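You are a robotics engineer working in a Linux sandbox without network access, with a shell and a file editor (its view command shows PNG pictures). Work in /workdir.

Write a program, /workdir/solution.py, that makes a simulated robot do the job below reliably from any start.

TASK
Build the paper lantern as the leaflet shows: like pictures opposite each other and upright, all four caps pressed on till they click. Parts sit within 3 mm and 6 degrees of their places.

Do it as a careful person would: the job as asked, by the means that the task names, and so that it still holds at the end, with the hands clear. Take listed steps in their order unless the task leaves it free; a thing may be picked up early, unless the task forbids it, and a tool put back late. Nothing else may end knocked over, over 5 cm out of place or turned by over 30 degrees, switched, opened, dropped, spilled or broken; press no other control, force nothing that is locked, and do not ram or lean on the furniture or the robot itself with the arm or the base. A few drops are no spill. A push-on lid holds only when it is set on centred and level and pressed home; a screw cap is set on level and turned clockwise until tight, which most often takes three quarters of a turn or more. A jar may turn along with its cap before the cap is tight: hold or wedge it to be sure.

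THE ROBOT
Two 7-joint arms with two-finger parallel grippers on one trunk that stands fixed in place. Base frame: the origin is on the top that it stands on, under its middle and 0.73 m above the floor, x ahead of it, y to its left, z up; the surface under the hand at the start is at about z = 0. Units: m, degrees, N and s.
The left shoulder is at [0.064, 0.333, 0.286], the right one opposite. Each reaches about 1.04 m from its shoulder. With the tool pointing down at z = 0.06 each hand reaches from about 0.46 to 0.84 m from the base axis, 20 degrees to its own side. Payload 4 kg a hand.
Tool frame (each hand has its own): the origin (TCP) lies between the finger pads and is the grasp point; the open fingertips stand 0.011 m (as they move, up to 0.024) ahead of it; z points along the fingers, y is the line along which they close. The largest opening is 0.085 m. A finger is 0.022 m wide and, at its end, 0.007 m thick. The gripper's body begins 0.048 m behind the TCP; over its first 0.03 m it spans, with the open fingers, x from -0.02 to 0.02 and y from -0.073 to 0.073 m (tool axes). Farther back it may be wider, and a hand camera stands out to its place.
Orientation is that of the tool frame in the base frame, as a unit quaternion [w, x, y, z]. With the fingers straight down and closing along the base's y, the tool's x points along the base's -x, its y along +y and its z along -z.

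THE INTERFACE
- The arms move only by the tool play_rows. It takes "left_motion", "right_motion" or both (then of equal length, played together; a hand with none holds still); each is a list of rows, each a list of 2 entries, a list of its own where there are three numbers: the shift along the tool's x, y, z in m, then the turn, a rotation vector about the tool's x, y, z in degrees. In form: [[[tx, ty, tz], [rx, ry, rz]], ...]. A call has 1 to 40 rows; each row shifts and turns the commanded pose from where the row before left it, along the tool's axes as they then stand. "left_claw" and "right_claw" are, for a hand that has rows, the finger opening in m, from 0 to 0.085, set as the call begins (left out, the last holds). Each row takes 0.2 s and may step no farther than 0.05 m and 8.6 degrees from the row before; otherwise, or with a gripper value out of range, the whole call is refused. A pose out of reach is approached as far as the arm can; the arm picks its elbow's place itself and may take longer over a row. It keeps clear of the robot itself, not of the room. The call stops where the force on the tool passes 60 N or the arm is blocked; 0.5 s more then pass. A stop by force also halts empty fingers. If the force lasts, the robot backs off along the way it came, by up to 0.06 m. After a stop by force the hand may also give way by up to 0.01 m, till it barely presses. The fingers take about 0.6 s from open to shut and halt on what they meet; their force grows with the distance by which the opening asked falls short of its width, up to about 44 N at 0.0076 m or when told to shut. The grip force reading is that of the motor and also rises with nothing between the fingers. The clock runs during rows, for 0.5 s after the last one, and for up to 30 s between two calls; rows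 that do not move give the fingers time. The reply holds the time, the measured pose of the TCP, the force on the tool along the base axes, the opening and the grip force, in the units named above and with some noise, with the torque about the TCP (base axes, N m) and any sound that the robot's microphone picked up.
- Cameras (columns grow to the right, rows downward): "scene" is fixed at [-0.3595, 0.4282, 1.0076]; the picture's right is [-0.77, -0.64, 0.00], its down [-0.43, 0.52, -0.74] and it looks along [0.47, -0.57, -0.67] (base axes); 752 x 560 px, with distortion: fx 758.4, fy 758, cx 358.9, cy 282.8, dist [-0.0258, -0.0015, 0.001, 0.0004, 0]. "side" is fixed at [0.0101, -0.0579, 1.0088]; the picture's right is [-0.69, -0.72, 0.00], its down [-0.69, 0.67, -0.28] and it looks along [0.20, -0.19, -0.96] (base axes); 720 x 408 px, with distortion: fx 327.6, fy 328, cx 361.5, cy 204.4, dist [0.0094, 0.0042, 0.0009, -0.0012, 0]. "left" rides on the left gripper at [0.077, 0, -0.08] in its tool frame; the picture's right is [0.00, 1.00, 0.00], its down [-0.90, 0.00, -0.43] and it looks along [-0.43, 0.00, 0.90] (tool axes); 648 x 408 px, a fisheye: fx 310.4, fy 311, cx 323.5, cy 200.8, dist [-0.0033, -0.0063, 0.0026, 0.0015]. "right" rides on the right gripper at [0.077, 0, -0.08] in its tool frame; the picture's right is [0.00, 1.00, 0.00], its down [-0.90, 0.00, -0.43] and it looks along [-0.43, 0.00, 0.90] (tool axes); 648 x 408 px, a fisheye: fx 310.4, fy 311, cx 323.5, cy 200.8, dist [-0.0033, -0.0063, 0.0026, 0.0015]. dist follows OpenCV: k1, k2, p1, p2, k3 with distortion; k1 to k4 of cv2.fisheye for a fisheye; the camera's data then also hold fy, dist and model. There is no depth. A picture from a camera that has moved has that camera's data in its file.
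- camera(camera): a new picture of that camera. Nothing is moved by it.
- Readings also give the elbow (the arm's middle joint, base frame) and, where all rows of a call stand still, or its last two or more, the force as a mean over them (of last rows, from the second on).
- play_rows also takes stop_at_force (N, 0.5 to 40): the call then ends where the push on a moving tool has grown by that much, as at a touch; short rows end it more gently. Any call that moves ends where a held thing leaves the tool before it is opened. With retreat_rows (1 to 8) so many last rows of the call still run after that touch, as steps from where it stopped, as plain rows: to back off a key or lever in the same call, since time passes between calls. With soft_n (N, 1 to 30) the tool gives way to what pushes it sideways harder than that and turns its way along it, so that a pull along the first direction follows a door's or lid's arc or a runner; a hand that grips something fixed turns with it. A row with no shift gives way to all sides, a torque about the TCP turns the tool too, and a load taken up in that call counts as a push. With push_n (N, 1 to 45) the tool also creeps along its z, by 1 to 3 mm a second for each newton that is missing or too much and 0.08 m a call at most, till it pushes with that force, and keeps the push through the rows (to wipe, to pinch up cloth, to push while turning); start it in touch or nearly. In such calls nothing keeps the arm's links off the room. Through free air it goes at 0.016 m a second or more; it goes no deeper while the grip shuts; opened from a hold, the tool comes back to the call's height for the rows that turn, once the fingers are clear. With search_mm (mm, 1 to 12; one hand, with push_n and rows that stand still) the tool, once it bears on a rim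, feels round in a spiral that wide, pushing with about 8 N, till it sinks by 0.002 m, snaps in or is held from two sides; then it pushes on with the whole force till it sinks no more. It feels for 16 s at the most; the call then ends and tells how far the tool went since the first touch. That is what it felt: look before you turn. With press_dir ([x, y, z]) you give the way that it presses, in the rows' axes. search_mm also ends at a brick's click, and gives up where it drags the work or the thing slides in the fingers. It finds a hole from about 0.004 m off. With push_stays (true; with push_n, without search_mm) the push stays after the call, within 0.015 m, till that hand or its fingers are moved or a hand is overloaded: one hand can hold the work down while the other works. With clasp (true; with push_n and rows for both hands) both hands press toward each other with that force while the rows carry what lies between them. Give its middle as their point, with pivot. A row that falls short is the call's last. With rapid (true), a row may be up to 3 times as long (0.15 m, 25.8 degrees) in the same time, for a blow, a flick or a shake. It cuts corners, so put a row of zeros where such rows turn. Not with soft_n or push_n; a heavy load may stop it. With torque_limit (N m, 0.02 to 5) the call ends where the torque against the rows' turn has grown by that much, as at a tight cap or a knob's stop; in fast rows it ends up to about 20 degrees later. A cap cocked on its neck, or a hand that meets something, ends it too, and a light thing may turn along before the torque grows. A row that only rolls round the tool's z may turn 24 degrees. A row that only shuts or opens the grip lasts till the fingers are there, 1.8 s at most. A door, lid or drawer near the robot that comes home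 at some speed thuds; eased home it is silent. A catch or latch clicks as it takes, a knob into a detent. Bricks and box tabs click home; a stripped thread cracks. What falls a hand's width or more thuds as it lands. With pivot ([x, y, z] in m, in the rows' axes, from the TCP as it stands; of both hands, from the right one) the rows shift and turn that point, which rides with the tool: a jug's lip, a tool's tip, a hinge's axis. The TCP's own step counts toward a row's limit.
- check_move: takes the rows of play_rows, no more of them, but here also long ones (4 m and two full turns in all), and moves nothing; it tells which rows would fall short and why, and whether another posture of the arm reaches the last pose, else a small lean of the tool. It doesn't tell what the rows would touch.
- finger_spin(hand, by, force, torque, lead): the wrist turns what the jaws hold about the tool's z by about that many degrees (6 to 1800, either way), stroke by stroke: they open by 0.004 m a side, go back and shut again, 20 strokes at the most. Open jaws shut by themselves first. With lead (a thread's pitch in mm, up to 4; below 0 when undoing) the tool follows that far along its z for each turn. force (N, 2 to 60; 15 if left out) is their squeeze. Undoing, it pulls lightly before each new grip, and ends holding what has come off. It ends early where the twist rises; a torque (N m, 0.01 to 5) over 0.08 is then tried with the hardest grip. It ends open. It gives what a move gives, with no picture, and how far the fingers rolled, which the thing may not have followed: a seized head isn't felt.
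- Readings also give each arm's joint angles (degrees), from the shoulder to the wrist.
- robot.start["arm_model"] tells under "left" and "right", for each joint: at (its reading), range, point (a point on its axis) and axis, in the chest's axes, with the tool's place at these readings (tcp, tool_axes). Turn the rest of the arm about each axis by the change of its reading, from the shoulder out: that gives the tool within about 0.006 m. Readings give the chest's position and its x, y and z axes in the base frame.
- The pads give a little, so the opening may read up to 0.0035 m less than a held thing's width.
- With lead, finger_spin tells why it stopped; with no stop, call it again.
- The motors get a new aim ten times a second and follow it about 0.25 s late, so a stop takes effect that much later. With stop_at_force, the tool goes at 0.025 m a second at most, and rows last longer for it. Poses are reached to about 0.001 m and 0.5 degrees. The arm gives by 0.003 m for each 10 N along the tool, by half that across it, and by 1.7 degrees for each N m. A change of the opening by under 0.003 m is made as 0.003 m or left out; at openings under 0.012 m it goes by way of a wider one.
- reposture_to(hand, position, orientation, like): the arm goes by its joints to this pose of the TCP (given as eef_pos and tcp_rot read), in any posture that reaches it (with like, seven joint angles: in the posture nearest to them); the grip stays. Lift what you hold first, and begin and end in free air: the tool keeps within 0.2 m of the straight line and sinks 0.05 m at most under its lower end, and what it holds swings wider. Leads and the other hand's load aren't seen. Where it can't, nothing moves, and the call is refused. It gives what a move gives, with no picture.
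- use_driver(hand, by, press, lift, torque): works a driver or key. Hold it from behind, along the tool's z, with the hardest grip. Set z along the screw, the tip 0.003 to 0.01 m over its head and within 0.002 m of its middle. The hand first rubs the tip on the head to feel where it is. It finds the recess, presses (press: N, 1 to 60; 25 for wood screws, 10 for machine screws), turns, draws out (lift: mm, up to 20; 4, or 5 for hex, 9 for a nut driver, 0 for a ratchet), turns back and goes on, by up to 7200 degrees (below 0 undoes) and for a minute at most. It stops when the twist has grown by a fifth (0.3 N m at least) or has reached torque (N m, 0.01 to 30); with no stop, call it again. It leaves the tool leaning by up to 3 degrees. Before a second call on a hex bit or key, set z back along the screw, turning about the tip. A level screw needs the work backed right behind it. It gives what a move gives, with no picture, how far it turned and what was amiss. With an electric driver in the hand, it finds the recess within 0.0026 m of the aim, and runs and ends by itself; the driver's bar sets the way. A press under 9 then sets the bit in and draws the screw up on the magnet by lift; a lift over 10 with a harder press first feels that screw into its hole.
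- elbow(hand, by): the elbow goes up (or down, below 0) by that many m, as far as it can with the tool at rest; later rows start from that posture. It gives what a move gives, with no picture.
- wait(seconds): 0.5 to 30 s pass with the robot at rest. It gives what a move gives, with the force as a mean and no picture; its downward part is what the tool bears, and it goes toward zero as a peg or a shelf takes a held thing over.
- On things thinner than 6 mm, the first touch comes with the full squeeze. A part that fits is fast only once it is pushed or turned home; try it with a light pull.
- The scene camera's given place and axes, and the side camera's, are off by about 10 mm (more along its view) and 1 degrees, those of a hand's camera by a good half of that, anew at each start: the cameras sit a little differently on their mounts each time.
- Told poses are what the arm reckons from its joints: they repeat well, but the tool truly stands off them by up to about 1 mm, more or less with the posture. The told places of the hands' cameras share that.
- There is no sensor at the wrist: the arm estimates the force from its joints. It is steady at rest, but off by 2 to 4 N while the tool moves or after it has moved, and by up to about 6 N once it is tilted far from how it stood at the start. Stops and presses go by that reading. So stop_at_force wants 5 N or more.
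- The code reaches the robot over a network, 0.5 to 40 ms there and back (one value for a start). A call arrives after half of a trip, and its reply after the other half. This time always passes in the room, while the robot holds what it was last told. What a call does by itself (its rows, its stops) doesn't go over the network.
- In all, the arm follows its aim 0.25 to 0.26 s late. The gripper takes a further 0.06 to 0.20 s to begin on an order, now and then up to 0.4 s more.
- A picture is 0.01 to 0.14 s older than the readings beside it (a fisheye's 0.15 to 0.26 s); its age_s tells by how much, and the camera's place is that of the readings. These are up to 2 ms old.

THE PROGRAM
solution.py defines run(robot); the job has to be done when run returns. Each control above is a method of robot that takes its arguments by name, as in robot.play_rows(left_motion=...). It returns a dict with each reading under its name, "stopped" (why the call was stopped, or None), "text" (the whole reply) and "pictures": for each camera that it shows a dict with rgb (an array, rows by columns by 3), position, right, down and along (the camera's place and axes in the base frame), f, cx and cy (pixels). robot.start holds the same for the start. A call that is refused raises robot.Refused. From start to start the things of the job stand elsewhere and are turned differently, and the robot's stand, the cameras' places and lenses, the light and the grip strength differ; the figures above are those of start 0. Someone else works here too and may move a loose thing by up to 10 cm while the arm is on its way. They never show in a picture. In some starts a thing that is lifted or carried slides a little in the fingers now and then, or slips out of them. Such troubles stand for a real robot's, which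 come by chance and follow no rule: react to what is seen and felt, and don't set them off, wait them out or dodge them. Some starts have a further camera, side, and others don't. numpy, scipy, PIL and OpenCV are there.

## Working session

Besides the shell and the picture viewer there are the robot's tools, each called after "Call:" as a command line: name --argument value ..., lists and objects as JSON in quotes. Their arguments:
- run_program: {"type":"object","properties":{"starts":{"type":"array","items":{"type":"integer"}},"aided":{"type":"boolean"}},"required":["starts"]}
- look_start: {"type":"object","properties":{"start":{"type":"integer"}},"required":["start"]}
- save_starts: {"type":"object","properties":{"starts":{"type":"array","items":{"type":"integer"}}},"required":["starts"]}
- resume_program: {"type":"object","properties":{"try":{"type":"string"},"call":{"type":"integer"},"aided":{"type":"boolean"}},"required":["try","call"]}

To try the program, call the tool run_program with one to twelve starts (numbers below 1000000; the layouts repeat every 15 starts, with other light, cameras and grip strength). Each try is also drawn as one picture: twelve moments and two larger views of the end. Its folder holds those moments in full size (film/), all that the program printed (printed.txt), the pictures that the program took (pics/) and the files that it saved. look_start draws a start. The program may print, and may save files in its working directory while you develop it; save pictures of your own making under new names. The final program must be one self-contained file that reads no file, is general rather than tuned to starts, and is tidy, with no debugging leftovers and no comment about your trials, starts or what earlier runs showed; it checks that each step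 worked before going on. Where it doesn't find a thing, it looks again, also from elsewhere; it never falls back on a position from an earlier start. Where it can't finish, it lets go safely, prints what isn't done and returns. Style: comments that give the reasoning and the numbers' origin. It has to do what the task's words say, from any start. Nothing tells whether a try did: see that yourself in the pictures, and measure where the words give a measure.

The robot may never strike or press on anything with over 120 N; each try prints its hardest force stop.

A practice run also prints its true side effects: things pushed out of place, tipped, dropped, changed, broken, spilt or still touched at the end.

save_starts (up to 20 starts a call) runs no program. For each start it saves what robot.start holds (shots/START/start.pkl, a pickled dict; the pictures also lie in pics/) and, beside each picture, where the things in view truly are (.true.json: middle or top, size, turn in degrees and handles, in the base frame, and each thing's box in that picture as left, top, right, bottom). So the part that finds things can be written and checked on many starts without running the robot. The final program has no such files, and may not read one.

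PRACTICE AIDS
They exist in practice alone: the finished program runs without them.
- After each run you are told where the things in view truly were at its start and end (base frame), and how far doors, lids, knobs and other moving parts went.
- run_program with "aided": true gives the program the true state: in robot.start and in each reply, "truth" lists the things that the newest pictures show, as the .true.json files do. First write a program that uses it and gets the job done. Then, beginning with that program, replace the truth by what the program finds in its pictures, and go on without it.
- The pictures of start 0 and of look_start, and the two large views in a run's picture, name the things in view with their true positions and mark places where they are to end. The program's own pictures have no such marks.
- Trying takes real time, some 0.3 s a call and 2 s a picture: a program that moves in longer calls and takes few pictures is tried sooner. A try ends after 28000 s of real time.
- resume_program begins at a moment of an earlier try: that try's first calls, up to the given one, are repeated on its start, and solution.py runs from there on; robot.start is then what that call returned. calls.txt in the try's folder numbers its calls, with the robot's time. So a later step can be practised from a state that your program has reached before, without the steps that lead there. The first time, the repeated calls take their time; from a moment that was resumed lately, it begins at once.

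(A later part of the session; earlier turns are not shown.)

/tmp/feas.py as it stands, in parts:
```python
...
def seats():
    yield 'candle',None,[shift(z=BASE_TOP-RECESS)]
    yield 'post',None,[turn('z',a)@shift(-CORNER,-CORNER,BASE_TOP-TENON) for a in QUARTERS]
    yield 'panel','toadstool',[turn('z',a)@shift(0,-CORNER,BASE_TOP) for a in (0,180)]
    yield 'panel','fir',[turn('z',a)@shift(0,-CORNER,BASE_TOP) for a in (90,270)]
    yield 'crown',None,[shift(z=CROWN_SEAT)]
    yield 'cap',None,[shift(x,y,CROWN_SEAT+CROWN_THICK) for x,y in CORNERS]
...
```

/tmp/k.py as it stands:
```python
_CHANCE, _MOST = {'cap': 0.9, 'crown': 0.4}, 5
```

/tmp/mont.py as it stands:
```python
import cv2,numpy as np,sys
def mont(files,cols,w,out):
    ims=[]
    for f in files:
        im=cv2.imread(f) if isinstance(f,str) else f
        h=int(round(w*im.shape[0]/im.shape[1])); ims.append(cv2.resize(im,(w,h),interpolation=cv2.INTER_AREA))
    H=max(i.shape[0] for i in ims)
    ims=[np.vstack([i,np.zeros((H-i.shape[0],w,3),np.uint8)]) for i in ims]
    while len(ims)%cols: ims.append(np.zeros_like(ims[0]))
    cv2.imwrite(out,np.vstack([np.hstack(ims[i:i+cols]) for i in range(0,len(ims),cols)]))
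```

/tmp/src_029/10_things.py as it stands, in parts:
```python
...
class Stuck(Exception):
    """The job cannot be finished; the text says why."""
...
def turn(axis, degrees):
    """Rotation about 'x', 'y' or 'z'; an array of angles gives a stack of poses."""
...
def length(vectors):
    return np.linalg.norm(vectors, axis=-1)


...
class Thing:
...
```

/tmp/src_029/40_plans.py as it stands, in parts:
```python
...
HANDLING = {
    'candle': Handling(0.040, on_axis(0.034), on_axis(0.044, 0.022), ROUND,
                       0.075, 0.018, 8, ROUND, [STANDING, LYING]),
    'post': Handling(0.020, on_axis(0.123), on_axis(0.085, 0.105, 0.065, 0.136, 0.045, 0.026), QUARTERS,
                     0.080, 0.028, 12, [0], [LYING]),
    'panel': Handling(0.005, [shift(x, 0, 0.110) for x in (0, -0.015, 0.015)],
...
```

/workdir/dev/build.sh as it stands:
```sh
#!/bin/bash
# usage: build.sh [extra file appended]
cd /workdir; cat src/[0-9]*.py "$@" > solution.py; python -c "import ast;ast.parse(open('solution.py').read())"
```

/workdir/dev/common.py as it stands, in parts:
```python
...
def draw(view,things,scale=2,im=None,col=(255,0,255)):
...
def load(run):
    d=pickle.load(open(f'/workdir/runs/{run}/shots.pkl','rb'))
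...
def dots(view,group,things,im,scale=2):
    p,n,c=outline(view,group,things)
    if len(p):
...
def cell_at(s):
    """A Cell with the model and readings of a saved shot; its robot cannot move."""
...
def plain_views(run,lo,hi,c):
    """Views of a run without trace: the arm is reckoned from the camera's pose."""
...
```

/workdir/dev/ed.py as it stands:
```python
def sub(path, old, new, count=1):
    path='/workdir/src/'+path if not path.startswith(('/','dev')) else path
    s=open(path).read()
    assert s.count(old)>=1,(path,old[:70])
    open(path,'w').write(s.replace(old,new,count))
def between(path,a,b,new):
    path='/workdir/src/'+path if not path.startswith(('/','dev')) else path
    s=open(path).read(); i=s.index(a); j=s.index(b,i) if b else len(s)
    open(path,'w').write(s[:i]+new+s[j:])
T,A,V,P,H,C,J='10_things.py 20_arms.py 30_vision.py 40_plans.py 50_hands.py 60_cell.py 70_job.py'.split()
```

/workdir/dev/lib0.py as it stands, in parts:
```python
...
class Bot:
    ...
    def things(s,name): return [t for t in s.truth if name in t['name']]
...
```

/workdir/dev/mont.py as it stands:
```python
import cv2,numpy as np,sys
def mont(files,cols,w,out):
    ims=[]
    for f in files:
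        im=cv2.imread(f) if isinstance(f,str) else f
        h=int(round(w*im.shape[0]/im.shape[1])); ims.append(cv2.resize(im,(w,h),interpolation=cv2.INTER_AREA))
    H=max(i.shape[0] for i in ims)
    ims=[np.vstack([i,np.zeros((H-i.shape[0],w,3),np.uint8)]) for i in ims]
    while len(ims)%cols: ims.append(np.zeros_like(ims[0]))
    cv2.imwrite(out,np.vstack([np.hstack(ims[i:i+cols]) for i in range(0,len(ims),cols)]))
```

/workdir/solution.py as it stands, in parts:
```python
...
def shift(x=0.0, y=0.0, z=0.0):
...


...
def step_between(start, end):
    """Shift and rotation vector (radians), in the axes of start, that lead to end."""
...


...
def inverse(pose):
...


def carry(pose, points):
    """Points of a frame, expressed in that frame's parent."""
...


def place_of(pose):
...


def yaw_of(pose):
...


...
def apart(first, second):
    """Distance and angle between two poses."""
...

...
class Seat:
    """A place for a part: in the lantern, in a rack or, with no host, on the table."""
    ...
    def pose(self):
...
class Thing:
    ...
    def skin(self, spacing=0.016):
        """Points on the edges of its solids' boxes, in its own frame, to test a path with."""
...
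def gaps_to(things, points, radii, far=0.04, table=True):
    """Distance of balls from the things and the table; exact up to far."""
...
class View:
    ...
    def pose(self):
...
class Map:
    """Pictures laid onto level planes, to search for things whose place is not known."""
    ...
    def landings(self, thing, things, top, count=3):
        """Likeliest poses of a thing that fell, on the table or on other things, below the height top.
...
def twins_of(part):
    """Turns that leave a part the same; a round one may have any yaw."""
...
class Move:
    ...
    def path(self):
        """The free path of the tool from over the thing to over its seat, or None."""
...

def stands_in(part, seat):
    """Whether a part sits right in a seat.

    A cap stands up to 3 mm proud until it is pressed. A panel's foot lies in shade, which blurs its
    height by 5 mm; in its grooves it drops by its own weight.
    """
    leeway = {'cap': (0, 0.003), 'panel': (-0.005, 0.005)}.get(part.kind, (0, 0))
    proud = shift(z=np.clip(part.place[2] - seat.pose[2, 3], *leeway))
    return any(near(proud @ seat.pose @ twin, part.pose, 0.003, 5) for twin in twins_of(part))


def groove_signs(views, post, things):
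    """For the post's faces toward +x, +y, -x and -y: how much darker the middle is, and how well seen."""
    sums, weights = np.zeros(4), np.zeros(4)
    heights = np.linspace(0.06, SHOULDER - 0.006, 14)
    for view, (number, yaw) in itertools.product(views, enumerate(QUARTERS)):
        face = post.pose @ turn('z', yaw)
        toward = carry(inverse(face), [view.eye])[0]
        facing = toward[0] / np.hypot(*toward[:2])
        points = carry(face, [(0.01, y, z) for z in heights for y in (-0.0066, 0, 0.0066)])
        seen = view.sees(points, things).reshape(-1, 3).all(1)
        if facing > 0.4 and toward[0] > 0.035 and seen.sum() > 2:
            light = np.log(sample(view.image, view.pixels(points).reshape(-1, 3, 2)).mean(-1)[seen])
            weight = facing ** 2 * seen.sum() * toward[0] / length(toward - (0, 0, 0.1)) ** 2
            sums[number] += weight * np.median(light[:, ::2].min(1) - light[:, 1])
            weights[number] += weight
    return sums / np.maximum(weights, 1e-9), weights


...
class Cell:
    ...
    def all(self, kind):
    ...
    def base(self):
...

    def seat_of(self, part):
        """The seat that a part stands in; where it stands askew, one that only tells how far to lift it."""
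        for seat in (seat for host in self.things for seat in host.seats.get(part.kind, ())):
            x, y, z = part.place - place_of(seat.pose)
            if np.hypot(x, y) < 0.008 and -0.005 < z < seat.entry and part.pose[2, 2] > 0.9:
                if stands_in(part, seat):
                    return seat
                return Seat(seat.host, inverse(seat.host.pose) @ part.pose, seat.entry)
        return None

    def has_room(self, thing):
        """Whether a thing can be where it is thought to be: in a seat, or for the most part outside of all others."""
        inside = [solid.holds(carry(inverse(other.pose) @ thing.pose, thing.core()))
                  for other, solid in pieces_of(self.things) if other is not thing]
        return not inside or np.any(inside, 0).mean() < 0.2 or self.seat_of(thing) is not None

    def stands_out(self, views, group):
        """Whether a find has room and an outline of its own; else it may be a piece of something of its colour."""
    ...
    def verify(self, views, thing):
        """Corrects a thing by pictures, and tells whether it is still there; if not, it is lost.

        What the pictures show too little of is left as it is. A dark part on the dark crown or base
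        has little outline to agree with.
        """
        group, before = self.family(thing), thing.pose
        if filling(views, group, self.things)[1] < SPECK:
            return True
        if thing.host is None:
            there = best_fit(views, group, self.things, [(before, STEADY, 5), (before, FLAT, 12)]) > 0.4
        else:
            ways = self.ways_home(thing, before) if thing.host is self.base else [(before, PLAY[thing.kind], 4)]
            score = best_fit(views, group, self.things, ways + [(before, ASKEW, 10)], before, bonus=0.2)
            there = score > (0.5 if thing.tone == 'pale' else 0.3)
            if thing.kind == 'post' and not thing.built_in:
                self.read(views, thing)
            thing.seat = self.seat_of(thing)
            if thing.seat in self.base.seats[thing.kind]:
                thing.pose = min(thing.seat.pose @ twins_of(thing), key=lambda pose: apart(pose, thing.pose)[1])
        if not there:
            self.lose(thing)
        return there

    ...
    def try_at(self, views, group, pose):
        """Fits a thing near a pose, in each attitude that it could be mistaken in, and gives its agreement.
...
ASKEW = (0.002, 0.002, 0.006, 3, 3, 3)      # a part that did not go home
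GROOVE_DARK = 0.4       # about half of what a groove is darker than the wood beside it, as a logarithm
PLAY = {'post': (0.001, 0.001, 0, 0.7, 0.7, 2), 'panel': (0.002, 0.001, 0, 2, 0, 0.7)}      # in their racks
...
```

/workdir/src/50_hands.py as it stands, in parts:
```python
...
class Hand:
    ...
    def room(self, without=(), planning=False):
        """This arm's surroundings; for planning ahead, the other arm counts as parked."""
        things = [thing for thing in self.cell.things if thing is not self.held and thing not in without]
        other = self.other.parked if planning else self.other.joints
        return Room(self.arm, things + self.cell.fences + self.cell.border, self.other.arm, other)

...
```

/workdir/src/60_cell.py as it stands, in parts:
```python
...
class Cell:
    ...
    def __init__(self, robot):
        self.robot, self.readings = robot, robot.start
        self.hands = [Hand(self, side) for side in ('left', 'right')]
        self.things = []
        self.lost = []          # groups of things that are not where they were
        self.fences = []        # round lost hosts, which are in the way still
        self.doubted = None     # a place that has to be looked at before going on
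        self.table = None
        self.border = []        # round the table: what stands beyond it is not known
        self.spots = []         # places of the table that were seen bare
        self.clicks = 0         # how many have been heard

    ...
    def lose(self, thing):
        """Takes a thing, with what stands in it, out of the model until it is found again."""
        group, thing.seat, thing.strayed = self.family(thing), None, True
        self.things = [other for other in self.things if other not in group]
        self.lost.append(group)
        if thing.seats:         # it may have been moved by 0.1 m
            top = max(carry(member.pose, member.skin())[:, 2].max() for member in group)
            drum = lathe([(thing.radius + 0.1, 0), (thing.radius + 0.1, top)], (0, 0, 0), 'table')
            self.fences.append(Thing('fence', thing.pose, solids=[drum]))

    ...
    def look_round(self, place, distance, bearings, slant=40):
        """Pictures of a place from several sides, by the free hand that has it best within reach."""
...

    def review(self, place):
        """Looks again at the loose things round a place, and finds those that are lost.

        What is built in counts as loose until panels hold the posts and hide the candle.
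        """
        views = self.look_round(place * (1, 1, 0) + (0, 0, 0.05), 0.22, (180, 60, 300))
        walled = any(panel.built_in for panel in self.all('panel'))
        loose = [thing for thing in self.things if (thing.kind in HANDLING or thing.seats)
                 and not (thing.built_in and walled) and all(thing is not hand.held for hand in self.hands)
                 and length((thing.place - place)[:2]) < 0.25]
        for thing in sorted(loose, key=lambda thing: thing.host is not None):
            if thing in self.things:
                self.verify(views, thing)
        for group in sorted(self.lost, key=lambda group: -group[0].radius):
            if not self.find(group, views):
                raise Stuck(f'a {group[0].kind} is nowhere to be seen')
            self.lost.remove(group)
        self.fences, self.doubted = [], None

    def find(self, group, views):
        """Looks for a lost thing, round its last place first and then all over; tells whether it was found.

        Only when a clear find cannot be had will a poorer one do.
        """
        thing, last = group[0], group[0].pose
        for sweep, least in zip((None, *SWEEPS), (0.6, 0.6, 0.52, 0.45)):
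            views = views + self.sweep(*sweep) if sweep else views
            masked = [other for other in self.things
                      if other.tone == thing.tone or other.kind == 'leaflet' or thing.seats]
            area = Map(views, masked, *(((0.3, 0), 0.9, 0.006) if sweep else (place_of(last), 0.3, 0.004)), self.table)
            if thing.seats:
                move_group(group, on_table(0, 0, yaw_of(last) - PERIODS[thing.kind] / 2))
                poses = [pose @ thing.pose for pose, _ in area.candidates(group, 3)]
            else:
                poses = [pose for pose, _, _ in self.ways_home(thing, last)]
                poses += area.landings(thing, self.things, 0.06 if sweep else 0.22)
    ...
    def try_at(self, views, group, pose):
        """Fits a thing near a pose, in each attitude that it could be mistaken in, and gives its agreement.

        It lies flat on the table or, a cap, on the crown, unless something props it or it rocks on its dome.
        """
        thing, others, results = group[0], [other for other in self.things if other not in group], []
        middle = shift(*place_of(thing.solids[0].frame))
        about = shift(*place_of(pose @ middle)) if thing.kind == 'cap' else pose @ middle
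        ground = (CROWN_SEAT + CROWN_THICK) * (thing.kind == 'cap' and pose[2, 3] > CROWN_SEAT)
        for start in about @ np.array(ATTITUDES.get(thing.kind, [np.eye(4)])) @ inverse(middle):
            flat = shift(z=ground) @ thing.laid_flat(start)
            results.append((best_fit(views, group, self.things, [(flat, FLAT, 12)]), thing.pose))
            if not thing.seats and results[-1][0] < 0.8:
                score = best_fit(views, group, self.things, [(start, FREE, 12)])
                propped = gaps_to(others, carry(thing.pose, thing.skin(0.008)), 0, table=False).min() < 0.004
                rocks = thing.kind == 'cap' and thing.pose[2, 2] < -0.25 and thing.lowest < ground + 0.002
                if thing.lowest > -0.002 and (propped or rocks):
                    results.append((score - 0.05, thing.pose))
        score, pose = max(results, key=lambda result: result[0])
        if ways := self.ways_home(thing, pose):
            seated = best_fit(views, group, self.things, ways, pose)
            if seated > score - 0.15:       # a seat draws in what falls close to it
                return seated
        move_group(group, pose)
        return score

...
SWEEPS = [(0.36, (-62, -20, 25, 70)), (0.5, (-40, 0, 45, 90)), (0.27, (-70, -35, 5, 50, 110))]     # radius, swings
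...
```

View /tmp/m.png

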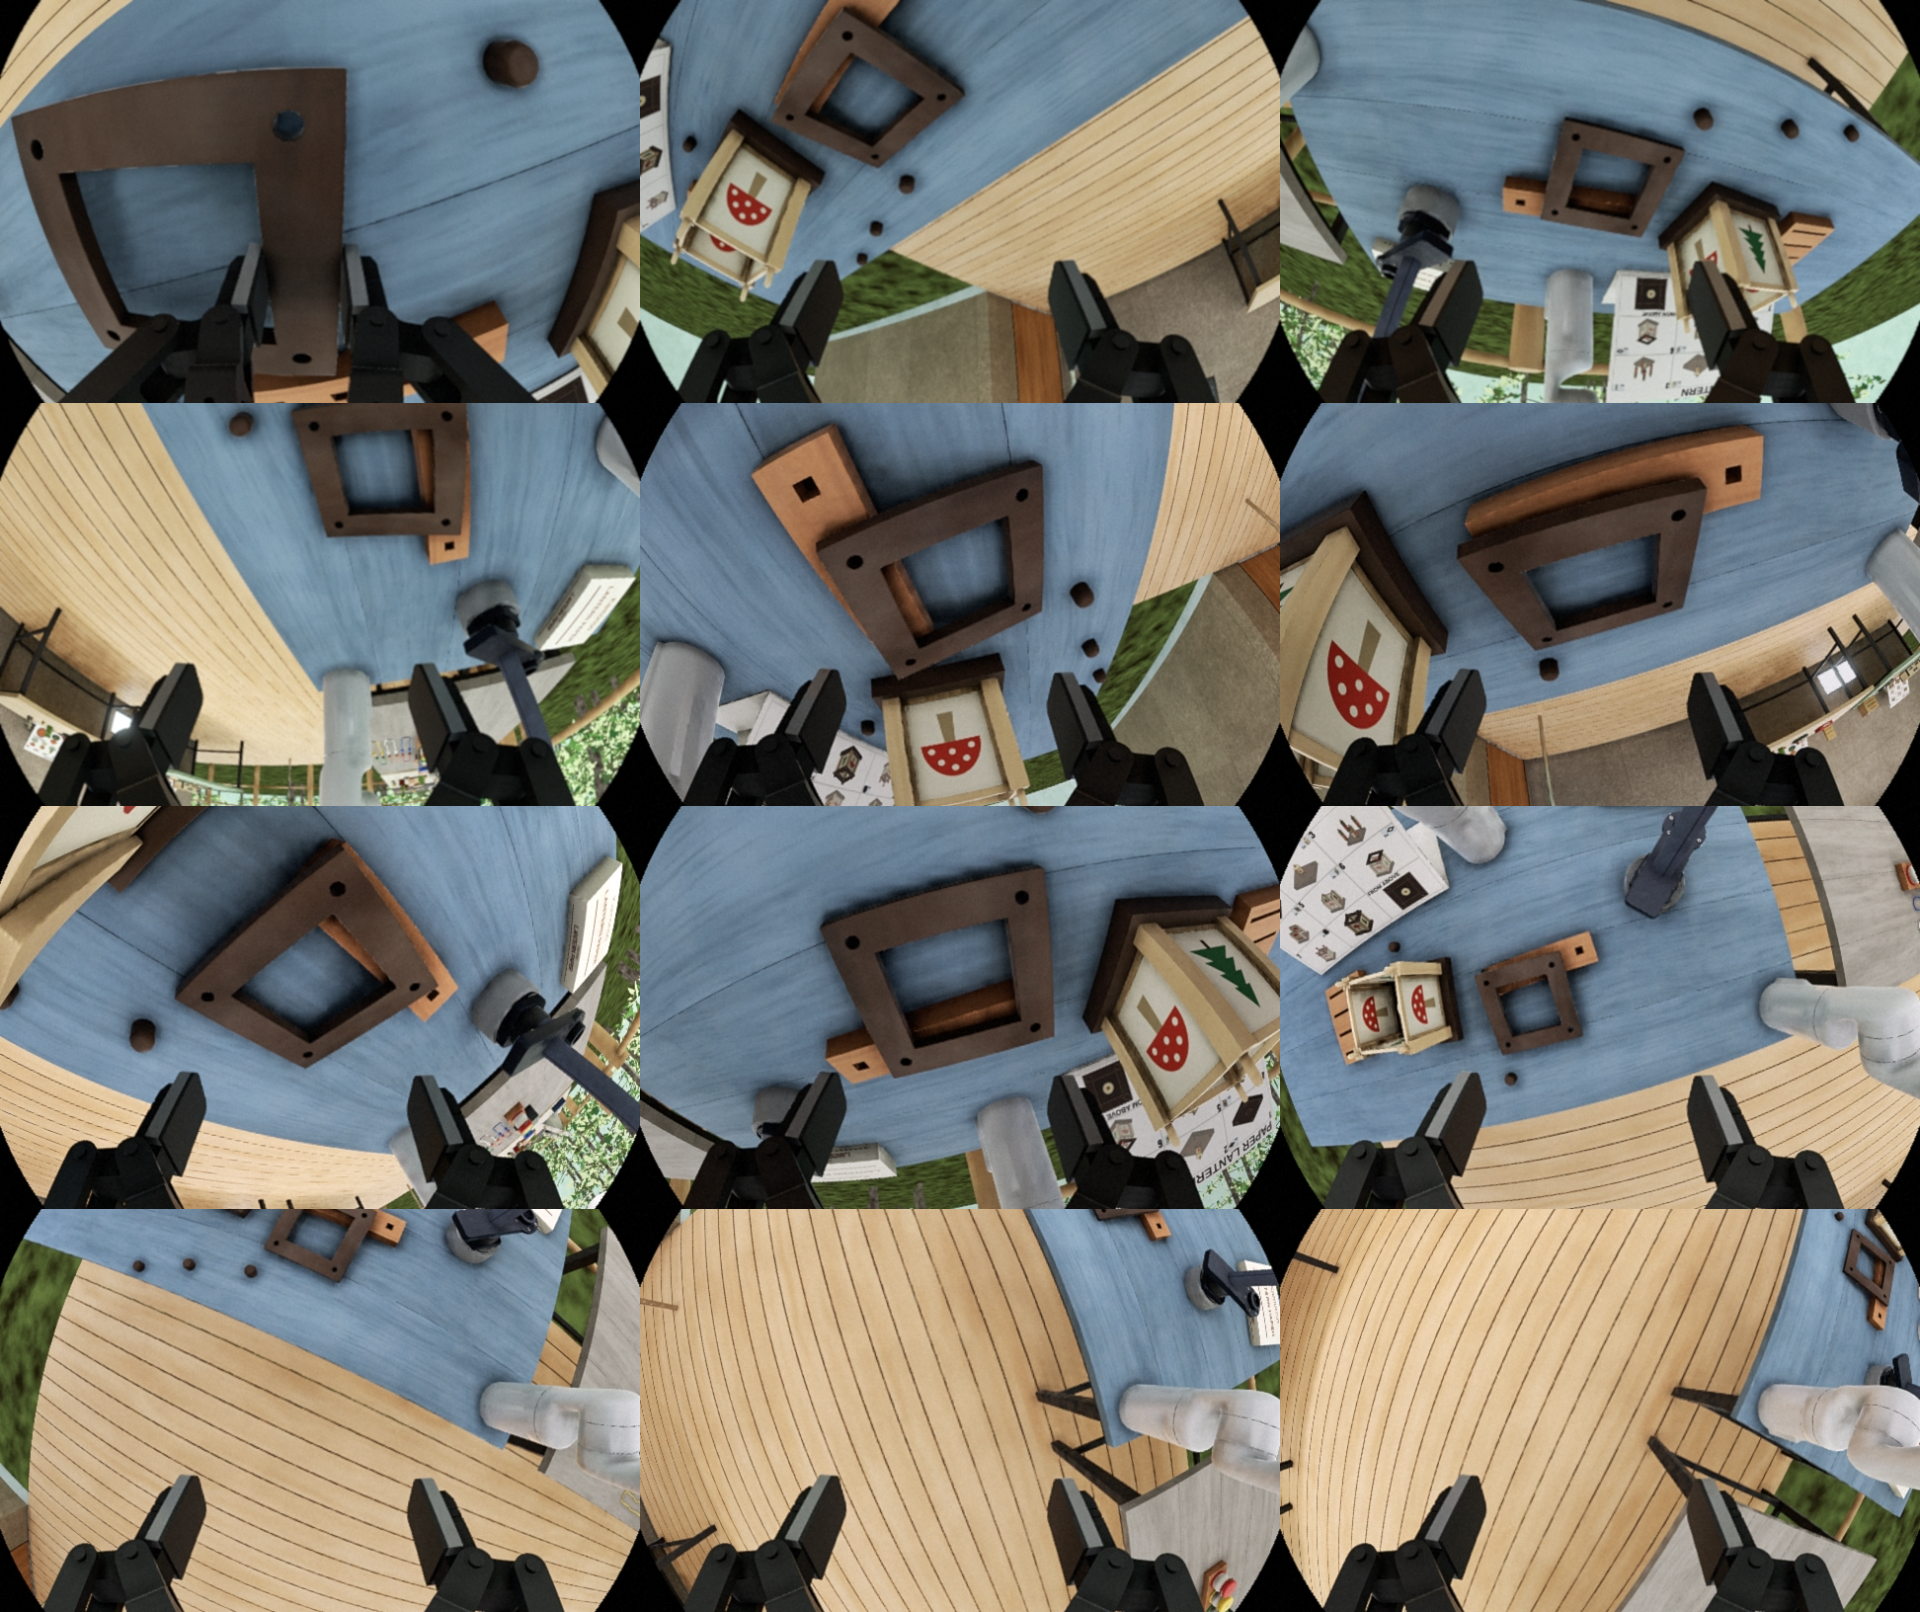

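```bash
cd /workdir && python - <<'E'
import sys; sys.path.insert(0,'dev')
from ed import *
between(C,'def stands_in(','def groove_signs(','''def stands_in(part, seat):
    """Whether a part sits right in a seat, judged at its middle."""
    middle = shift(*place_of(part.solids[0].frame) * (0, 0, 1))
    offs = np.array([step_between(home @ middle, part.pose @ middle) for home in seat.pose @ twins_of(part)])
    return (np.abs(np.c_[offs[:, :3], np.degrees(offs[:, 3:])]) < LEEWAYS.get(part.kind, LEEWAY)).all(1).any()


''')
between(C,'    def seat_of(','    def has_room(','''    def seat_of(self, part):
        """The seat that a part stands in; where it stands askew, one that only tells how far to lift it."""
        for seat in (seat for host in self.things for seat in host.seats.get(part.kind, ())):
            x, y, z = part.place - place_of(seat.pose)
            if np.hypot(x, y) < 0.015 and stands_in(part, seat):
                return seat
            if np.hypot(x, y) < 0.008 and -0.005 < z < seat.entry and part.pose[2, 2] > 0.9:
                return Seat(seat.host, inverse(seat.host.pose) @ part.pose, seat.entry)
        return None

    def take_seat(self, part):
        """Notes what a part stands in. A seat in the lantern has so little play that it gives the pose."""
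        part.seat = self.seat_of(part)
        if part.seat in self.base.seats.get(part.kind, ()):
            part.pose = min(part.seat.pose @ twins_of(part), key=lambda pose: apart(pose, part.pose)[1])

''')
sub(C,'''            thing.seat = self.seat_of(thing)
            if thing.seat in self.base.seats[thing.kind]:
                thing.pose = min(thing.seat.pose @ twins_of(thing), key=lambda pose: apart(pose, thing.pose)[1])
''','''            self.take_seat(thing)
''')
sub(C,'''        thing.seat = self.seat_of(thing)
        return True
''','''        self.take_seat(thing)
        return True
''')
sub(C,'''GROOVE_DARK =''','''# How far a part may seem to be off in its seat. A cap stands 2 mm proud until it is pressed. A panel's
# foot lies in shade, which blurs its height and its lean; between two posts it can only be in their grooves.
LEEWAY = (0.003, 0.003, 0.003, 5, 5, 5)
LEEWAYS = {'cap': (0.003, 0.003, 0.006, 5, 5, 5), 'panel': (0.004, 0.004, 0.008, 10, 5, 5)}
GROOVE_DARK =''')
E
dev/build.sh; cat > /tmp/b.py <<'E'
import sys; sys.path.insert(0,'/workdir/dev')
from common import *
import solution
S=load('029_start1001'); c=cell_at(S[564])
t=c.all('crown')[0]; c.things.remove(t); t.strayed=True; t.seat=None
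V=plain_views('028_start1001',653,664,c)
for x in list(c.things):
    if x.kind in('post rack','base'): print(x.kind,x.place,yaw_of(x.pose),c.verify(V,x),x.place,yaw_of(x.pose))
area=Map(V,[o for o in c.things if o.tone==t.tone or o.kind=='leaflet'],(0.3,-0.15),0.3,0.004)
poses=area.landings(t,c.things,0.22); c.things.append(t)
_b=solution.best_fit
def b(views,group,things,ways,*a,**k):
    r=_b(views,group,things,ways,*a,**k); o=[x for x in things if x not in group]
    print('   ',ways[0][1][2]>0,'%.2f'%r,t.middle,'tilt %.1f'%np.degrees(np.arccos(t.pose[2,2])),'low %.4f'%t.lowest,'gap %.4f'%gaps_to(o,carry(t.pose,t.skin(0.008)),0,table=False).min()); return r
solution.best_fit=b
for p in poses: print('landing',place_of(p),'tilt %.1f'%np.degrees(np.arccos(p[2,2]))); print(c.try_at(V,[t],p)); 
c.try_at(V,[t],poses[0])
W=plain_views('028_start1001',673,689,c); print('confirm'); print(c.try_at(W,[t],t.pose),c.has_room(t),c.stands_out(W,[t]))
mont([dots(v,[t],c.things,draw(v,[t],col=(255,255,0))) for v in W],2,900,'/tmp/m.png')
E
OPENBLAS_NUM_THREADS=1 python /tmp/b.py
```

```text
post rack [ 0.217 -0.107  0.   ] 136.75547715987895 False [ 0.217 -0.107  0.   ] 136.71890074355014
base [ 0.393 -0.286  0.   ] 37.29500082346237 True [ 0.393 -0.287  0.   ] 37.240260304881744
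landing [ 0.283 -0.091  0.017] tilt 12.4
    False 0.30 [ 0.285 -0.089  0.006] tilt 0.0 low -0.0000 gap 0.0373
    True 0.82 [ 0.285 -0.088  0.022] tilt 12.2 low -0.0005 gap 0.0372
0.3011592522962594
landing [ 0.137 -0.016  0.104] tilt 82.9
    False 0.03 [ 0.137 -0.015  0.076] tilt 90.0 low 0.0000 gap 0.0400
    True 0.03 [ 0.134 -0.019  0.105] tilt 84.0 low -0.0007 gap 0.0400
0.03443503335670189
landing [-0.053  0.142  0.072] tilt 69.4
    False 0.01 [-0.054  0.148  0.076] tilt 90.0 low -0.0000 gap 0.0400
    True 0.01 [-0.053  0.147  0.074] tilt 69.1 low -0.0003 gap 0.0400
0.006474917975007272
    False 0.30 [ 0.285 -0.089  0.006] tilt 0.0 low -0.0000 gap 0.0373
    True 0.82 [ 0.285 -0.088  0.022] tilt 12.2 low -0.0005 gap 0.0372
confirm
    False 0.16 [ 0.283 -0.09   0.006] tilt 0.0 low 0.0000 gap 0.0397
    True 0.74 [ 0.285 -0.088  0.023] tilt 12.1 low -0.0001 gap 0.0375
0.15818098694673313 True True
```

View /tmp/m.png

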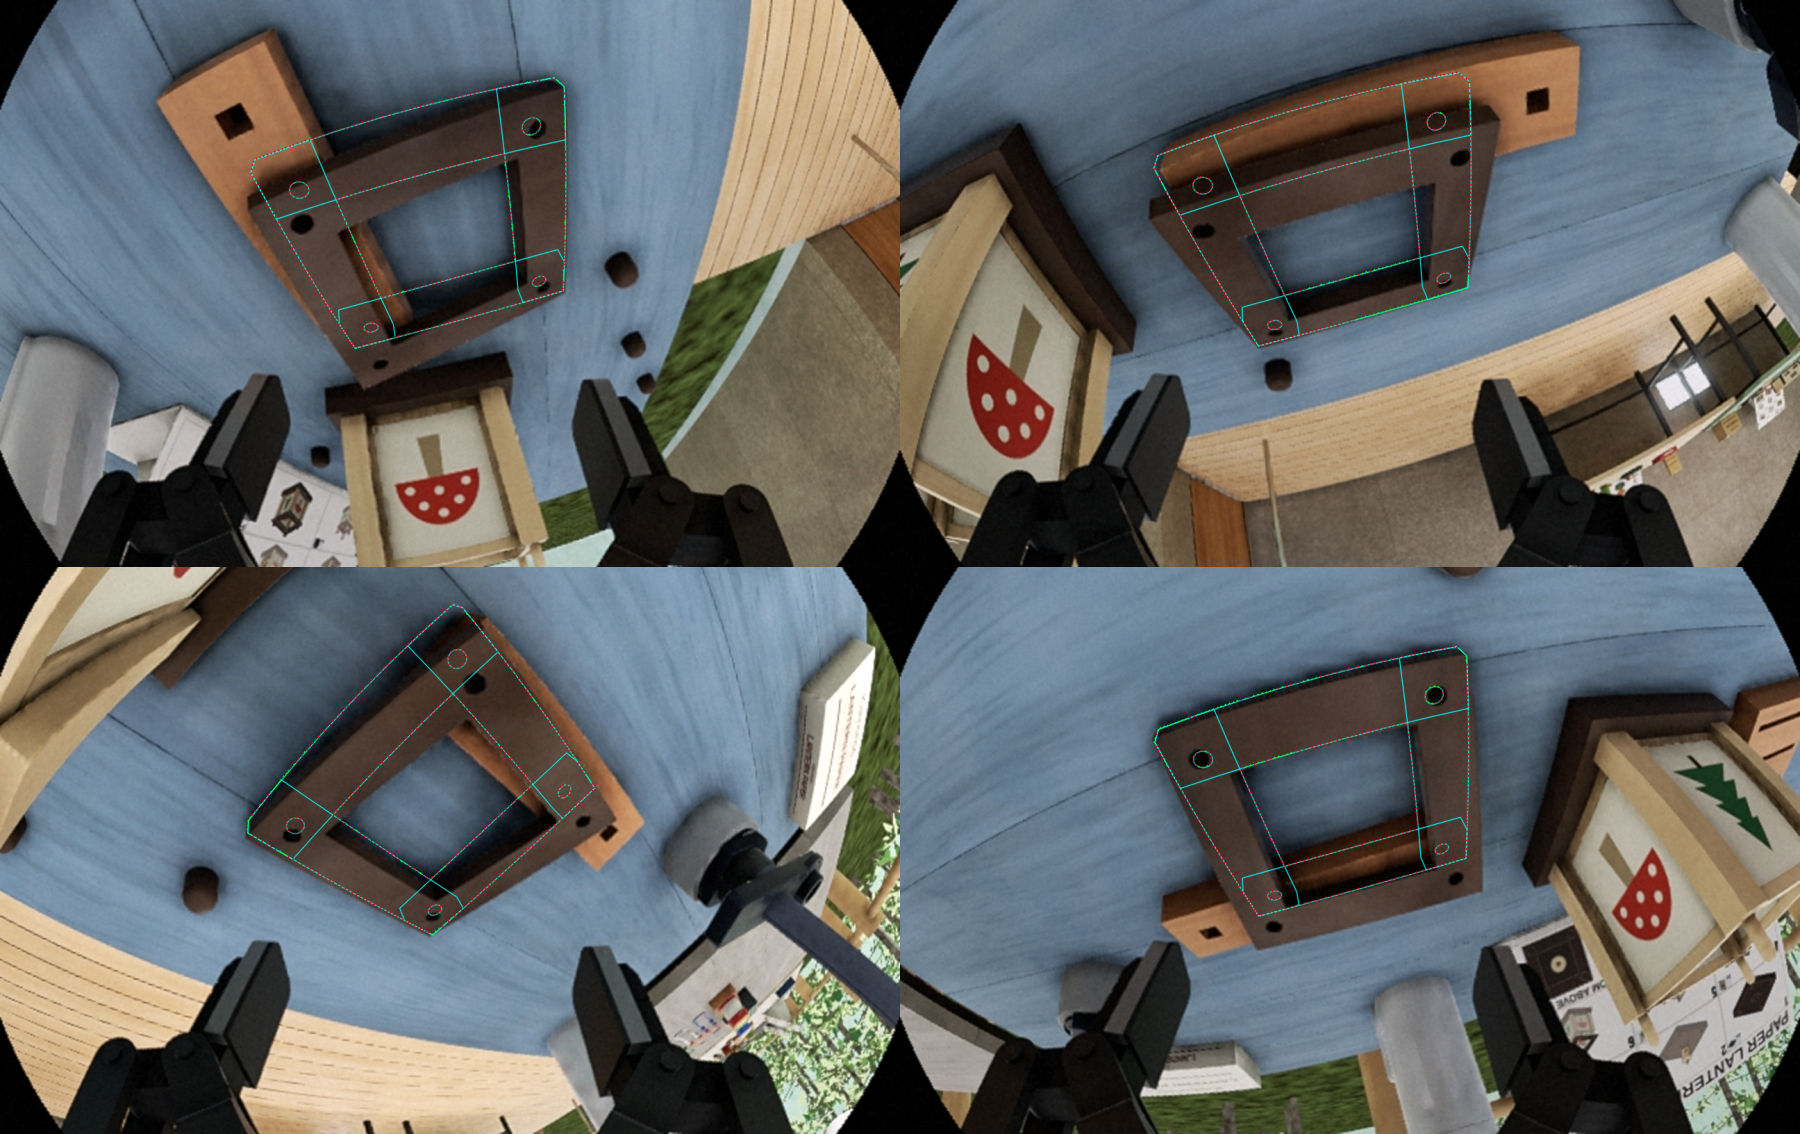

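```bash
cd /workdir && python - <<'E'
import sys; sys.path.insert(0,'dev')
from ed import *
between(C,'    def review(','            masked = [other','''    def review(self, place):
        """Looks again at the loose things round a place, and finds those that are lost.

        What has fallen is sought first, as it may cover things that are still in their places.
        What is built in counts as loose until panels hold the posts and hide the candle.
        """
        views = self.look_round(place * (1, 1, 0) + (0, 0, 0.05), 0.22, (180, 60, 300))
        walled = any(panel.built_in for panel in self.all('panel'))
        loose = [thing for thing in self.things if (thing.kind in HANDLING or thing.seats)
                 and not (thing.built_in and walled) and all(thing is not hand.held for hand in self.hands)
                 and length((thing.place - place)[:2]) < 0.25]
        self.find_lost(views, [])
        for thing in sorted(loose, key=lambda thing: thing.host is not None):
            if thing in self.things:
                self.verify(views, thing)
        self.find_lost(views, SWEEPS)
        if self.lost:
            raise Stuck(f'a {self.lost[0][0].kind} is nowhere to be seen')
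        self.doubted = None

    def find_lost(self, views, sweeps):
        for group in sorted(self.lost, key=lambda group: -group[0].radius):
            if self.find(group, views, sweeps):
                self.lost.remove(group)
                self.fences.pop(group[0], None)

    def find(self, group, views, sweeps):
        """Looks for a lost thing, round its last place and then in sweeps all over; tells whether it was found.

        Only when a clear find cannot be had will a poorer one do.
        """
        thing, last = group[0], group[0].pose
        for sweep, least in zip((None, *sweeps), (0.6, 0.6, 0.52, 0.45)):
            views = views + self.sweep(*sweep) if sweep else views
''')
sub(C,'''        self.fences = []        # round lost hosts, which are in the way still''','''        self.fences = {}        # round lost hosts, which are in the way still''')
sub(C,'''            self.fences.append(Thing('fence', thing.pose, solids=[drum]))''','''            self.fences[thing] = Thing('fence', thing.pose, solids=[drum])''')
sub(H,'''things + self.cell.fences + self.cell.border''','''[*things, *self.cell.fences.values(), *self.cell.border]''')
sub(C,'''                if thing.lowest > -0.002 and (propped or rocks):
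                    results.append((score - 0.05, thing.pose))
''','''                if thing.lowest > -0.002:
                    results.append((score - (0.05 if propped or rocks else 0.2), thing.pose))
''')
sub(C,'''        It lies flat on the table or, a cap, on the crown, unless something props it or it rocks on its dome.
''','''        It lies flat on the table or, a cap, on the crown. Any other pose has to agree better: a little
        if a known thing props it or it rocks on its dome, much if not.
''')
E
dev/build.sh; awk 'length>120' src/*.py; grep -n "fences" src/*.py dev/*.py /tmp/*.py | cut -c1-150; sed -i 's/^for x in list(c.things):/for x in []:/' /tmp/b.py; OPENBLAS_NUM_THREADS=1 python /tmp/b.py; cat dev/drop.py; cat dev/judge.py
```

```text
src/50_hands.py:67:        return Room(self.arm, [*things, *self.cell.fences.values(), *self.cell.border], self.other.arm, other)
src/60_cell.py:65:        self.fences = {}        # round lost hosts, which are in the way still
src/60_cell.py:100:            self.fences[thing] = Thing('fence', thing.pose, solids=[drum])
src/60_cell.py:331:                self.fences.pop(group[0], None)
landing [ 0.285 -0.088  0.029] tilt 167.5
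    False 0.37 [ 0.285 -0.089  0.006] tilt 180.0 low 0.0000 gap -0.0118
    True 0.82 [ 0.285 -0.088  0.022] tilt 167.8 low -0.0005 gap 0.0008
0.7732417966974409
landing [ 0.149 -0.021  0.097] tilt 89.2
    False 0.05 [ 0.145 -0.024  0.076] tilt 90.0 low 0.0000 gap -0.0090
    True 0.04 [ 0.142 -0.021  0.097] tilt 87.0 low 0.0107 gap -0.0013
0.051096213020776445
landing [ 0.669 -0.07   0.079] tilt 95.8
    False 0.02 [ 0.669 -0.063  0.076] tilt 90.0 low -0.0000 gap 0.0400
    True 0.03 [ 0.668 -0.061  0.076] tilt 98.8 low -0.0033 gap 0.0400
0.01957844468368881
    False 0.37 [ 0.285 -0.089  0.006] tilt 180.0 low 0.0000 gap -0.0118
    True 0.82 [ 0.285 -0.088  0.022] tilt 167.8 low -0.0005 gap 0.0008
confirm
    False 0.27 [ 0.287 -0.092  0.006] tilt 180.0 low 0.0000 gap -0.0118
    True 0.74 [ 0.285 -0.088  0.023] tilt 167.9 low -0.0001 gap 0.0010
0.6880244927636777 True True


# ===== development: let parts fall on purpose =====
import zlib as _zl
_DROP = {'rng': None, 'count': 0}
_play = Hand.play
def _dropping(self, rows, opening=None, **guards):
    if _DROP['rng'] is None:
        _DROP['rng'] = np.random.default_rng(_zl.crc32(str(self.cell.robot.start['left_joint angles']).encode() + self.cell.robot.start['pictures']['scene']['rgb'].tobytes()[:5000]))
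    names = [_sys._getframe(i).f_code.co_name for i in (1, 2, 3)]
    if self.held is not None and names == ['travel', 'go', 'deliver'] and not self.held.strayed and _DROP['count'] < _MOST:
        kind = self.held.kind
        if _DROP['rng'].uniform() < _CHANCE.get(kind, 0):
            k = int(_DROP['rng'].uniform(0.05, 0.9) * len(rows)); _DROP['count'] += 1
            _play(self, rows[:k]) if k else None
            print('NOTE dropping', kind, 'at', place_of(self.tool), 'call', _LOG['spy'].n)
            try: return _play(self, rows[k:k + 3] + [STILL] * 2, HANDLING[kind].width + 0.008)
            finally:
                _LOG['spy'].r.wait(seconds=2)
                print('NOTE lies', [(x['centre'], x['tilt']) for x in _LOG['spy'].r.camera(camera='scene').get('truth') or [] if _NAMES[kind] in x['name'] and 'rack' not in x['name'] and not any(length(t.middle - x['centre']) < 0.008 for t in self.cell.all(kind))])
    return _play(self, rows, opening, **guards)
Hand.play = _dropping
"""Summarise a run folder from the END lines (aided) and the notable trace lines."""
import sys,glob,re,ast,numpy as np
def judge(E):
    B=[e for e in E if e[0]=='lantern base']
    if not B: return 'no truth'
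    c,yaw=np.array(B[0][1]),np.radians(B[0][2]); R=np.array([[np.cos(yaw),np.sin(yaw)],[-np.sin(yaw),np.cos(yaw)]]); bad=[]; pics={}
    for n,p,y,t in E:
        l=R@(np.array(p[:2])-c[:2]); a=np.sort(np.abs(l)); z=p[2]
        want={'battery candle':(0,0,.052),'grooved post':(.058,.058,.097),'toadstool panel':(0,.058,.091),'fir panel':(0,.058,.091),'crown frame':(0,0,.163),'post cap':(.058,.058,.180)}.get(n)
        if not want: continue
        if np.hypot(*(a-want[:2]))>0.003 or abs(z-want[2])>0.0021 or t>4: bad.append((n,p,y,t))
        elif 'panel' in n: pics.setdefault(n,[]).append(l)
        elif n=='grooved post':
            d=(np.degrees(np.arctan2(-l[1],-l[0]))+B[0][2]-45-y+180)%360-180
            if abs(d)>6: bad.append(('post yaw',round(d)))
    for n,L in pics.items():
        if len(L)==2 and np.linalg.norm(L[0]+L[1])>0.01: bad.append((n,'not opposite'))
    return 'OK' if not bad else 'BAD %d %s'%(len(bad),bad[:2])
for d in sorted(glob.glob('/workdir/runs/%s_*'%sys.argv[1]),key=lambda d:int(d.split('start')[-1])):
    L=open(d+'/printed.txt').read().split('\n'); E=[]
    for l in L:
        m=re.match(r'END (.*) (\[.*\]) (\S+) (\S+)',l)
        if m: E.append((m[1],ast.literal_eval(m[2]),float(m[3]),float(m[4])))
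    print('==',d.split('/')[-1],judge(E),[l for l in L if l.startswith('real')])
    for l in L:
        if l.startswith(('Going','Not fin','Cannot','Not done','A ','The ','While','Trace','  REFUSED','NOTE')) or 'CHECK' in l or 'Error' in l or ('heard' in l and 'snap' not in l) or 'left the tool' in l or 'PRESS False' in l: print('   ',l[:int(sys.argv[2]) if len(sys.argv)>2 else 200])
```

```bash
cd /workdir && grep -l "crown slipped\|dropping crown" runs/*/printed.txt | while read f; do echo == $f; grep -A22 "crown slipped" $f | grep "crown\|Cannot" | cut -c1-140 | head -12; done 2>/dev/null | tail -70
```

```text
    [750] check_part crown(1) 0.82 by [ 0.3 -0.2  0.3] 0.1 err [ 0.3 -1.   0.4] 0.5 t0 
== runs/023_start48/printed.txt
Going on after this: the crown slipped out of the left hand
    [597] find crown(1) 0.93 by [   3.5   -2.  -195.9] 90.0 err [ 0.8 -0.3  0.1] 0.4 t0 
    [597] find crown(1) 0.01 by [  8.4 -99.2  69.9] 178.0 err [  9.1 -99.5  70. ] 5.9 t0 
    [597] find crown(1) 0.12 by [  0.1  13.7 -20.8] 17.7 err [  9.2 -85.8  49.2] -1.4 t0 
    [597] find crown(1) 0.01 by [ 64.2 210.5   0. ] 176.4 err [ 73.3 110.9  70. ] 34.6 t0 
    [597] find crown(1) 0.03 by [ 3.3 -4.5 21.8] 29.2 err [ 76.6 106.4  91.8] 31.2 t0 
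    [609] confirm crown(1) 0.94 by [-0.5  0.2  0. ] 0.0 err [ 0.3 -0.1  0.1] 0.4 t0 
MOVE [609] t=779 left crown [0.514 0.349 0.   ] to base cost 2 lean 0/0 cpu 1.4
    [613] fetch crown(1) 0.96 by [-0.  0. -0.] 0.1 err [ 0.3 -0.1  0.1] 0.6 t0 
    [628] look_at_held crown(1) 0.92 by [-0.6 -0.2  0.4] 0.1 err [ 0.7 -0.5  0.2] 0.4 t0 
    [632] look_at_held crown(1) 0.86 by [ 0.  -0.1 -0.1] 0.1 err [-0.4 -0.6  0.1] -0.4 t0 
    [651] check_part crown(1) 0.83 by [-0.1 -0.   0.3] 0.1 err [ 0.5 -0.1  0.4] -0.3 t0 
== runs/023_start52/printed.txt
Going on after this: the crown slipped out of the left hand
    [651] find crown(1) 0.89 by [  -8.3  -14.1 -175.7] 90.0 err [ 0.2 -0.7  0.1] -0.3 t0 
    [651] find crown(1) 0.01 by [ 17.7 146.9  69.9] 112.4 err [ 17.9 146.2  70. ] -10.7 t0 
    [651] find crown(1) 0.02 by [  6.1   1.9 159.5] 7.8 err [ 24.  148.  229.5] -5.1 t0 
    [651] find crown(1) 0.01 by [ 101.8 -195.3   -0. ] 139.5 err [119.7 -49.1  70. ] 44.6 t0 
    [651] find crown(1) 0.01 by [ 6.5 -1.3 28.7] 4.0 err [126.1 -50.4  98.7] -43.9 t0 
    [663] confirm crown(1) 0.91 by [-0.3  0.3 -0. ] 0.0 err [-0.1 -0.4  0.1] -0.4 t0 
MOVE [663] t=889 left crown [ 0.083 -0.151  0.   ] to base cost 1 lean 0/0 cpu 1.3
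    [667] fetch crown(1) 0.96 by [0.  0.5 0. ] 0.1 err [-0.   0.1  0.1] -0.5 t0 
    [682] look_at_held crown(1) 0.78 by [-0.1  0.1  0.3] 0.1 err [-0.6  0.5 -0.2] -0.3 t0 
    [686] look_at_held crown(1) 0.85 by [-0.2 -0.3 -0.1] 0.1 err [-0.4 -0.6  0.8] -0.2 t1 
    [703] check_part crown(1) 0.85 by [ 0.1 -0.1 -0.2] 0.2 err [-0.6  0.2 -0.1] 0.4 t0 
== runs/026_start62/printed.txt
Going on after this: the crown slipped out of the left hand
    [649] find crown(1) 0.92 by [ -15.    12.5 -131.6] 179.7 err [-0.4 -0.   0.1] -0.4 t0 
    [649] find crown(1) 0.00 by [  31.3 -109.7   69.9] 116.5 err [  30.9 -109.7   70. ] 30.4 t0 
    [649] find crown(1) 0.01 by [ 2.  -2.4 24.4] 40.3 err [  32.9 -112.2   94.4] 33.0 t0 
    [649] find crown(1) 0.01 by [-121.3   79.9   -0. ] 124.5 err [-90.4 -29.8  70. ] -14.2 t0 
    [649] find crown(1) 0.03 by [ 5.6  2.7 10.5] 19.7 err [-84.8 -27.1  80.5] -4.6 t0 
    [661] confirm crown(1) 0.93 by [ 0.1  0.1 -0. ] 0.0 err [-0.3  0.1  0.1] -0.4 t0 
MOVE [661] t=864 left crown [0.704 0.434 0.   ] to base cost 1 lean 0/0 cpu 3.3
    [665] fetch crown(1) 0.94 by [-0.  -0.3 -0. ] 0.0 err [-0.3 -0.2  0.1] -0.4 t0 
    [678] look_at_held crown(1) 0.87 by [ 0.1 -0.1  1.3] 0.3 err [0.1 0.1 1.1] -0.4 t0 
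    [682] look_at_held crown(1) 0.90 by [0.3 0.4 0. ] 0.1 err [-0.2 -0.5  0.8] -0.0 t1 
    [699] check_part crown(1) 0.81 by [-0.1  0.   0.2] 0.2 err [-0.5  0.2  0.3] -0.1 t0 
== runs/026_start65/printed.txt
Going on after this: the crown slipped out of the left hand
    [680] find crown(1) 0.95 by [  40.3   36.8 -172.5] 173.3 err [-0.1 -0.1  0.1] -0.2 t0 
    [680] find crown(1) 0.02 by [-74.9 -61.5  69.9] 119.6 err [-75.  -61.6  70. ] -1.0 t0 
    [680] find crown(1) 0.05 by [ 1.4  7.9 20.7] 22.3 err [-73.6 -53.7  90.7] -4.7 t0 
    [680] find crown(1) 0.01 by [140.9 -20.7  -0. ] 122.5 err [ 66.  -82.3  70. ] -43.4 t0 
    [680] find crown(1) 0.02 by [-4.  12.7 13.5] 18.7 err [ 62.  -69.5  83.5] -44.9 t0 
    [692] confirm crown(1) 0.94 by [ 0.1 -0.1  0. ] 0.0 err [ 0.1 -0.2  0.1] -0.2 t0 
MOVE [692] t=851 left crown [0.641 0.347 0.   ] to base cost 1 lean 0/0 cpu 2.4
    [699] fetch crown(1) 0.96 by [-0.1  0.  -0. ] 0.1 err [-0.  -0.2  0.1] -0.2 t0 
    [711] look_at_held crown(1) 0.87 by [ 0.  -0.6 -0.2] 0.4 err [0.7 0.5 0.6] 0.2 t0 
    [715] look_at_held crown(1) 0.85 by [-0.2 -0.3  0.4] 0.1 err [-0.  -0.3  0.5] -0.0 t0 
    [729] check_part crown(1) 0.86 by [-0.1 -0.1  0.2] 0.1 err [0.4 0.4 0.3] 0.4 t0 
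== runs/026_start66/printed.txt
Going on after this: the crown slipped out of the left hand
    [648] find crown(1) 0.96 by [   7.7   12.3 -204.1] 88.2 err [-0.3  0.1  0.1] -0.3 t0 
    [648] find crown(1) 0.01 by [ -28.8 -102.5   69.9] 177.2 err [ -29.1 -102.4   70. ] 32.5 t0 
    [648] find crown(1) 0.02 by [-6.2 -9.6 83.5] 38.8 err [ -35.3 -112.   153.5] 24.0 t0 
    [648] find crown(1) 0.01 by [ 38.7 200.5  -0. ] 9.4 err [ 9.6 98.1 70. ] 1.0 t0 
    [648] find crown(1) 0.04 by [-0.7 -8.6  0.5] 15.8 err [ 8.9 89.5 70.5] 2.1 t0 
    [660] confirm crown(1) 0.94 by [ 0.1  0.1 -0. ] 0.0 err [-0.2  0.1  0.1] -0.3 t0 
MOVE [660] t=883 left crown [0.538 0.161 0.   ] to base cost 2 lean 0/0 cpu 39.7
    [664] fetch crown(1) 0.96 by [-0.2  0.4  0. ] 0.1 err [-0.4  0.6  0.1] -0.4 t0 
    [679] look_at_held crown(1) 0.89 by [-0.1  0.5  1.5] 0.4 err [-0.1  0.4  0.7] -0.8 t0 
    [683] look_at_held crown(1) 0.79 by [-0.   0.1 -0.3] 0.1 err [-0.6  0.9 -0.2] -0.5 t0 
    [700] check_part crown(1) 0.86 by [0. 0. 0.] 0.2 err [0.4 0.9 0.1] -0.2 t0 
== runs/028_start1001/printed.txt
Going on after this: the crown slipped out of the right hand
Cannot finish: a crown is nowhere to be seen
Not done: put in 1 crown, put in 4 cap
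```

```bash
cd /workdir && python - <<'E'
import sys; sys.path.insert(0,'dev')
from ed import *
sub(C,'''        about = shift(*place_of(pose @ middle)) if thing.kind == 'cap' else pose @ middle
''','''        about = shift(*place_of(pose @ middle)) if thing.kind == 'cap' else pose @ middle
        if thing.kind in ('crown', 'panel') and pose[2, 2] < 0:     # either way up, these have the same outline
            about = about @ turn('y', 180)
''')
E
dev/build.sh; OPENBLAS_NUM_THREADS=1 python /tmp/b.py | tail -4; echo "_CHANCE, _MOST = {'cap': 0.7, 'crown': 0.7}, 4" > /tmp/k.py; dev/build.sh dev/trace.py dev/drop.py /tmp/k.py
```

```text
confirm
    False 0.22 [ 0.284 -0.09   0.006] tilt 0.0 low -0.0000 gap -0.0120
    True 0.75 [ 0.285 -0.088  0.023] tilt 12.1 low -0.0001 gap 0.0009
0.7022291338974705 True True
```

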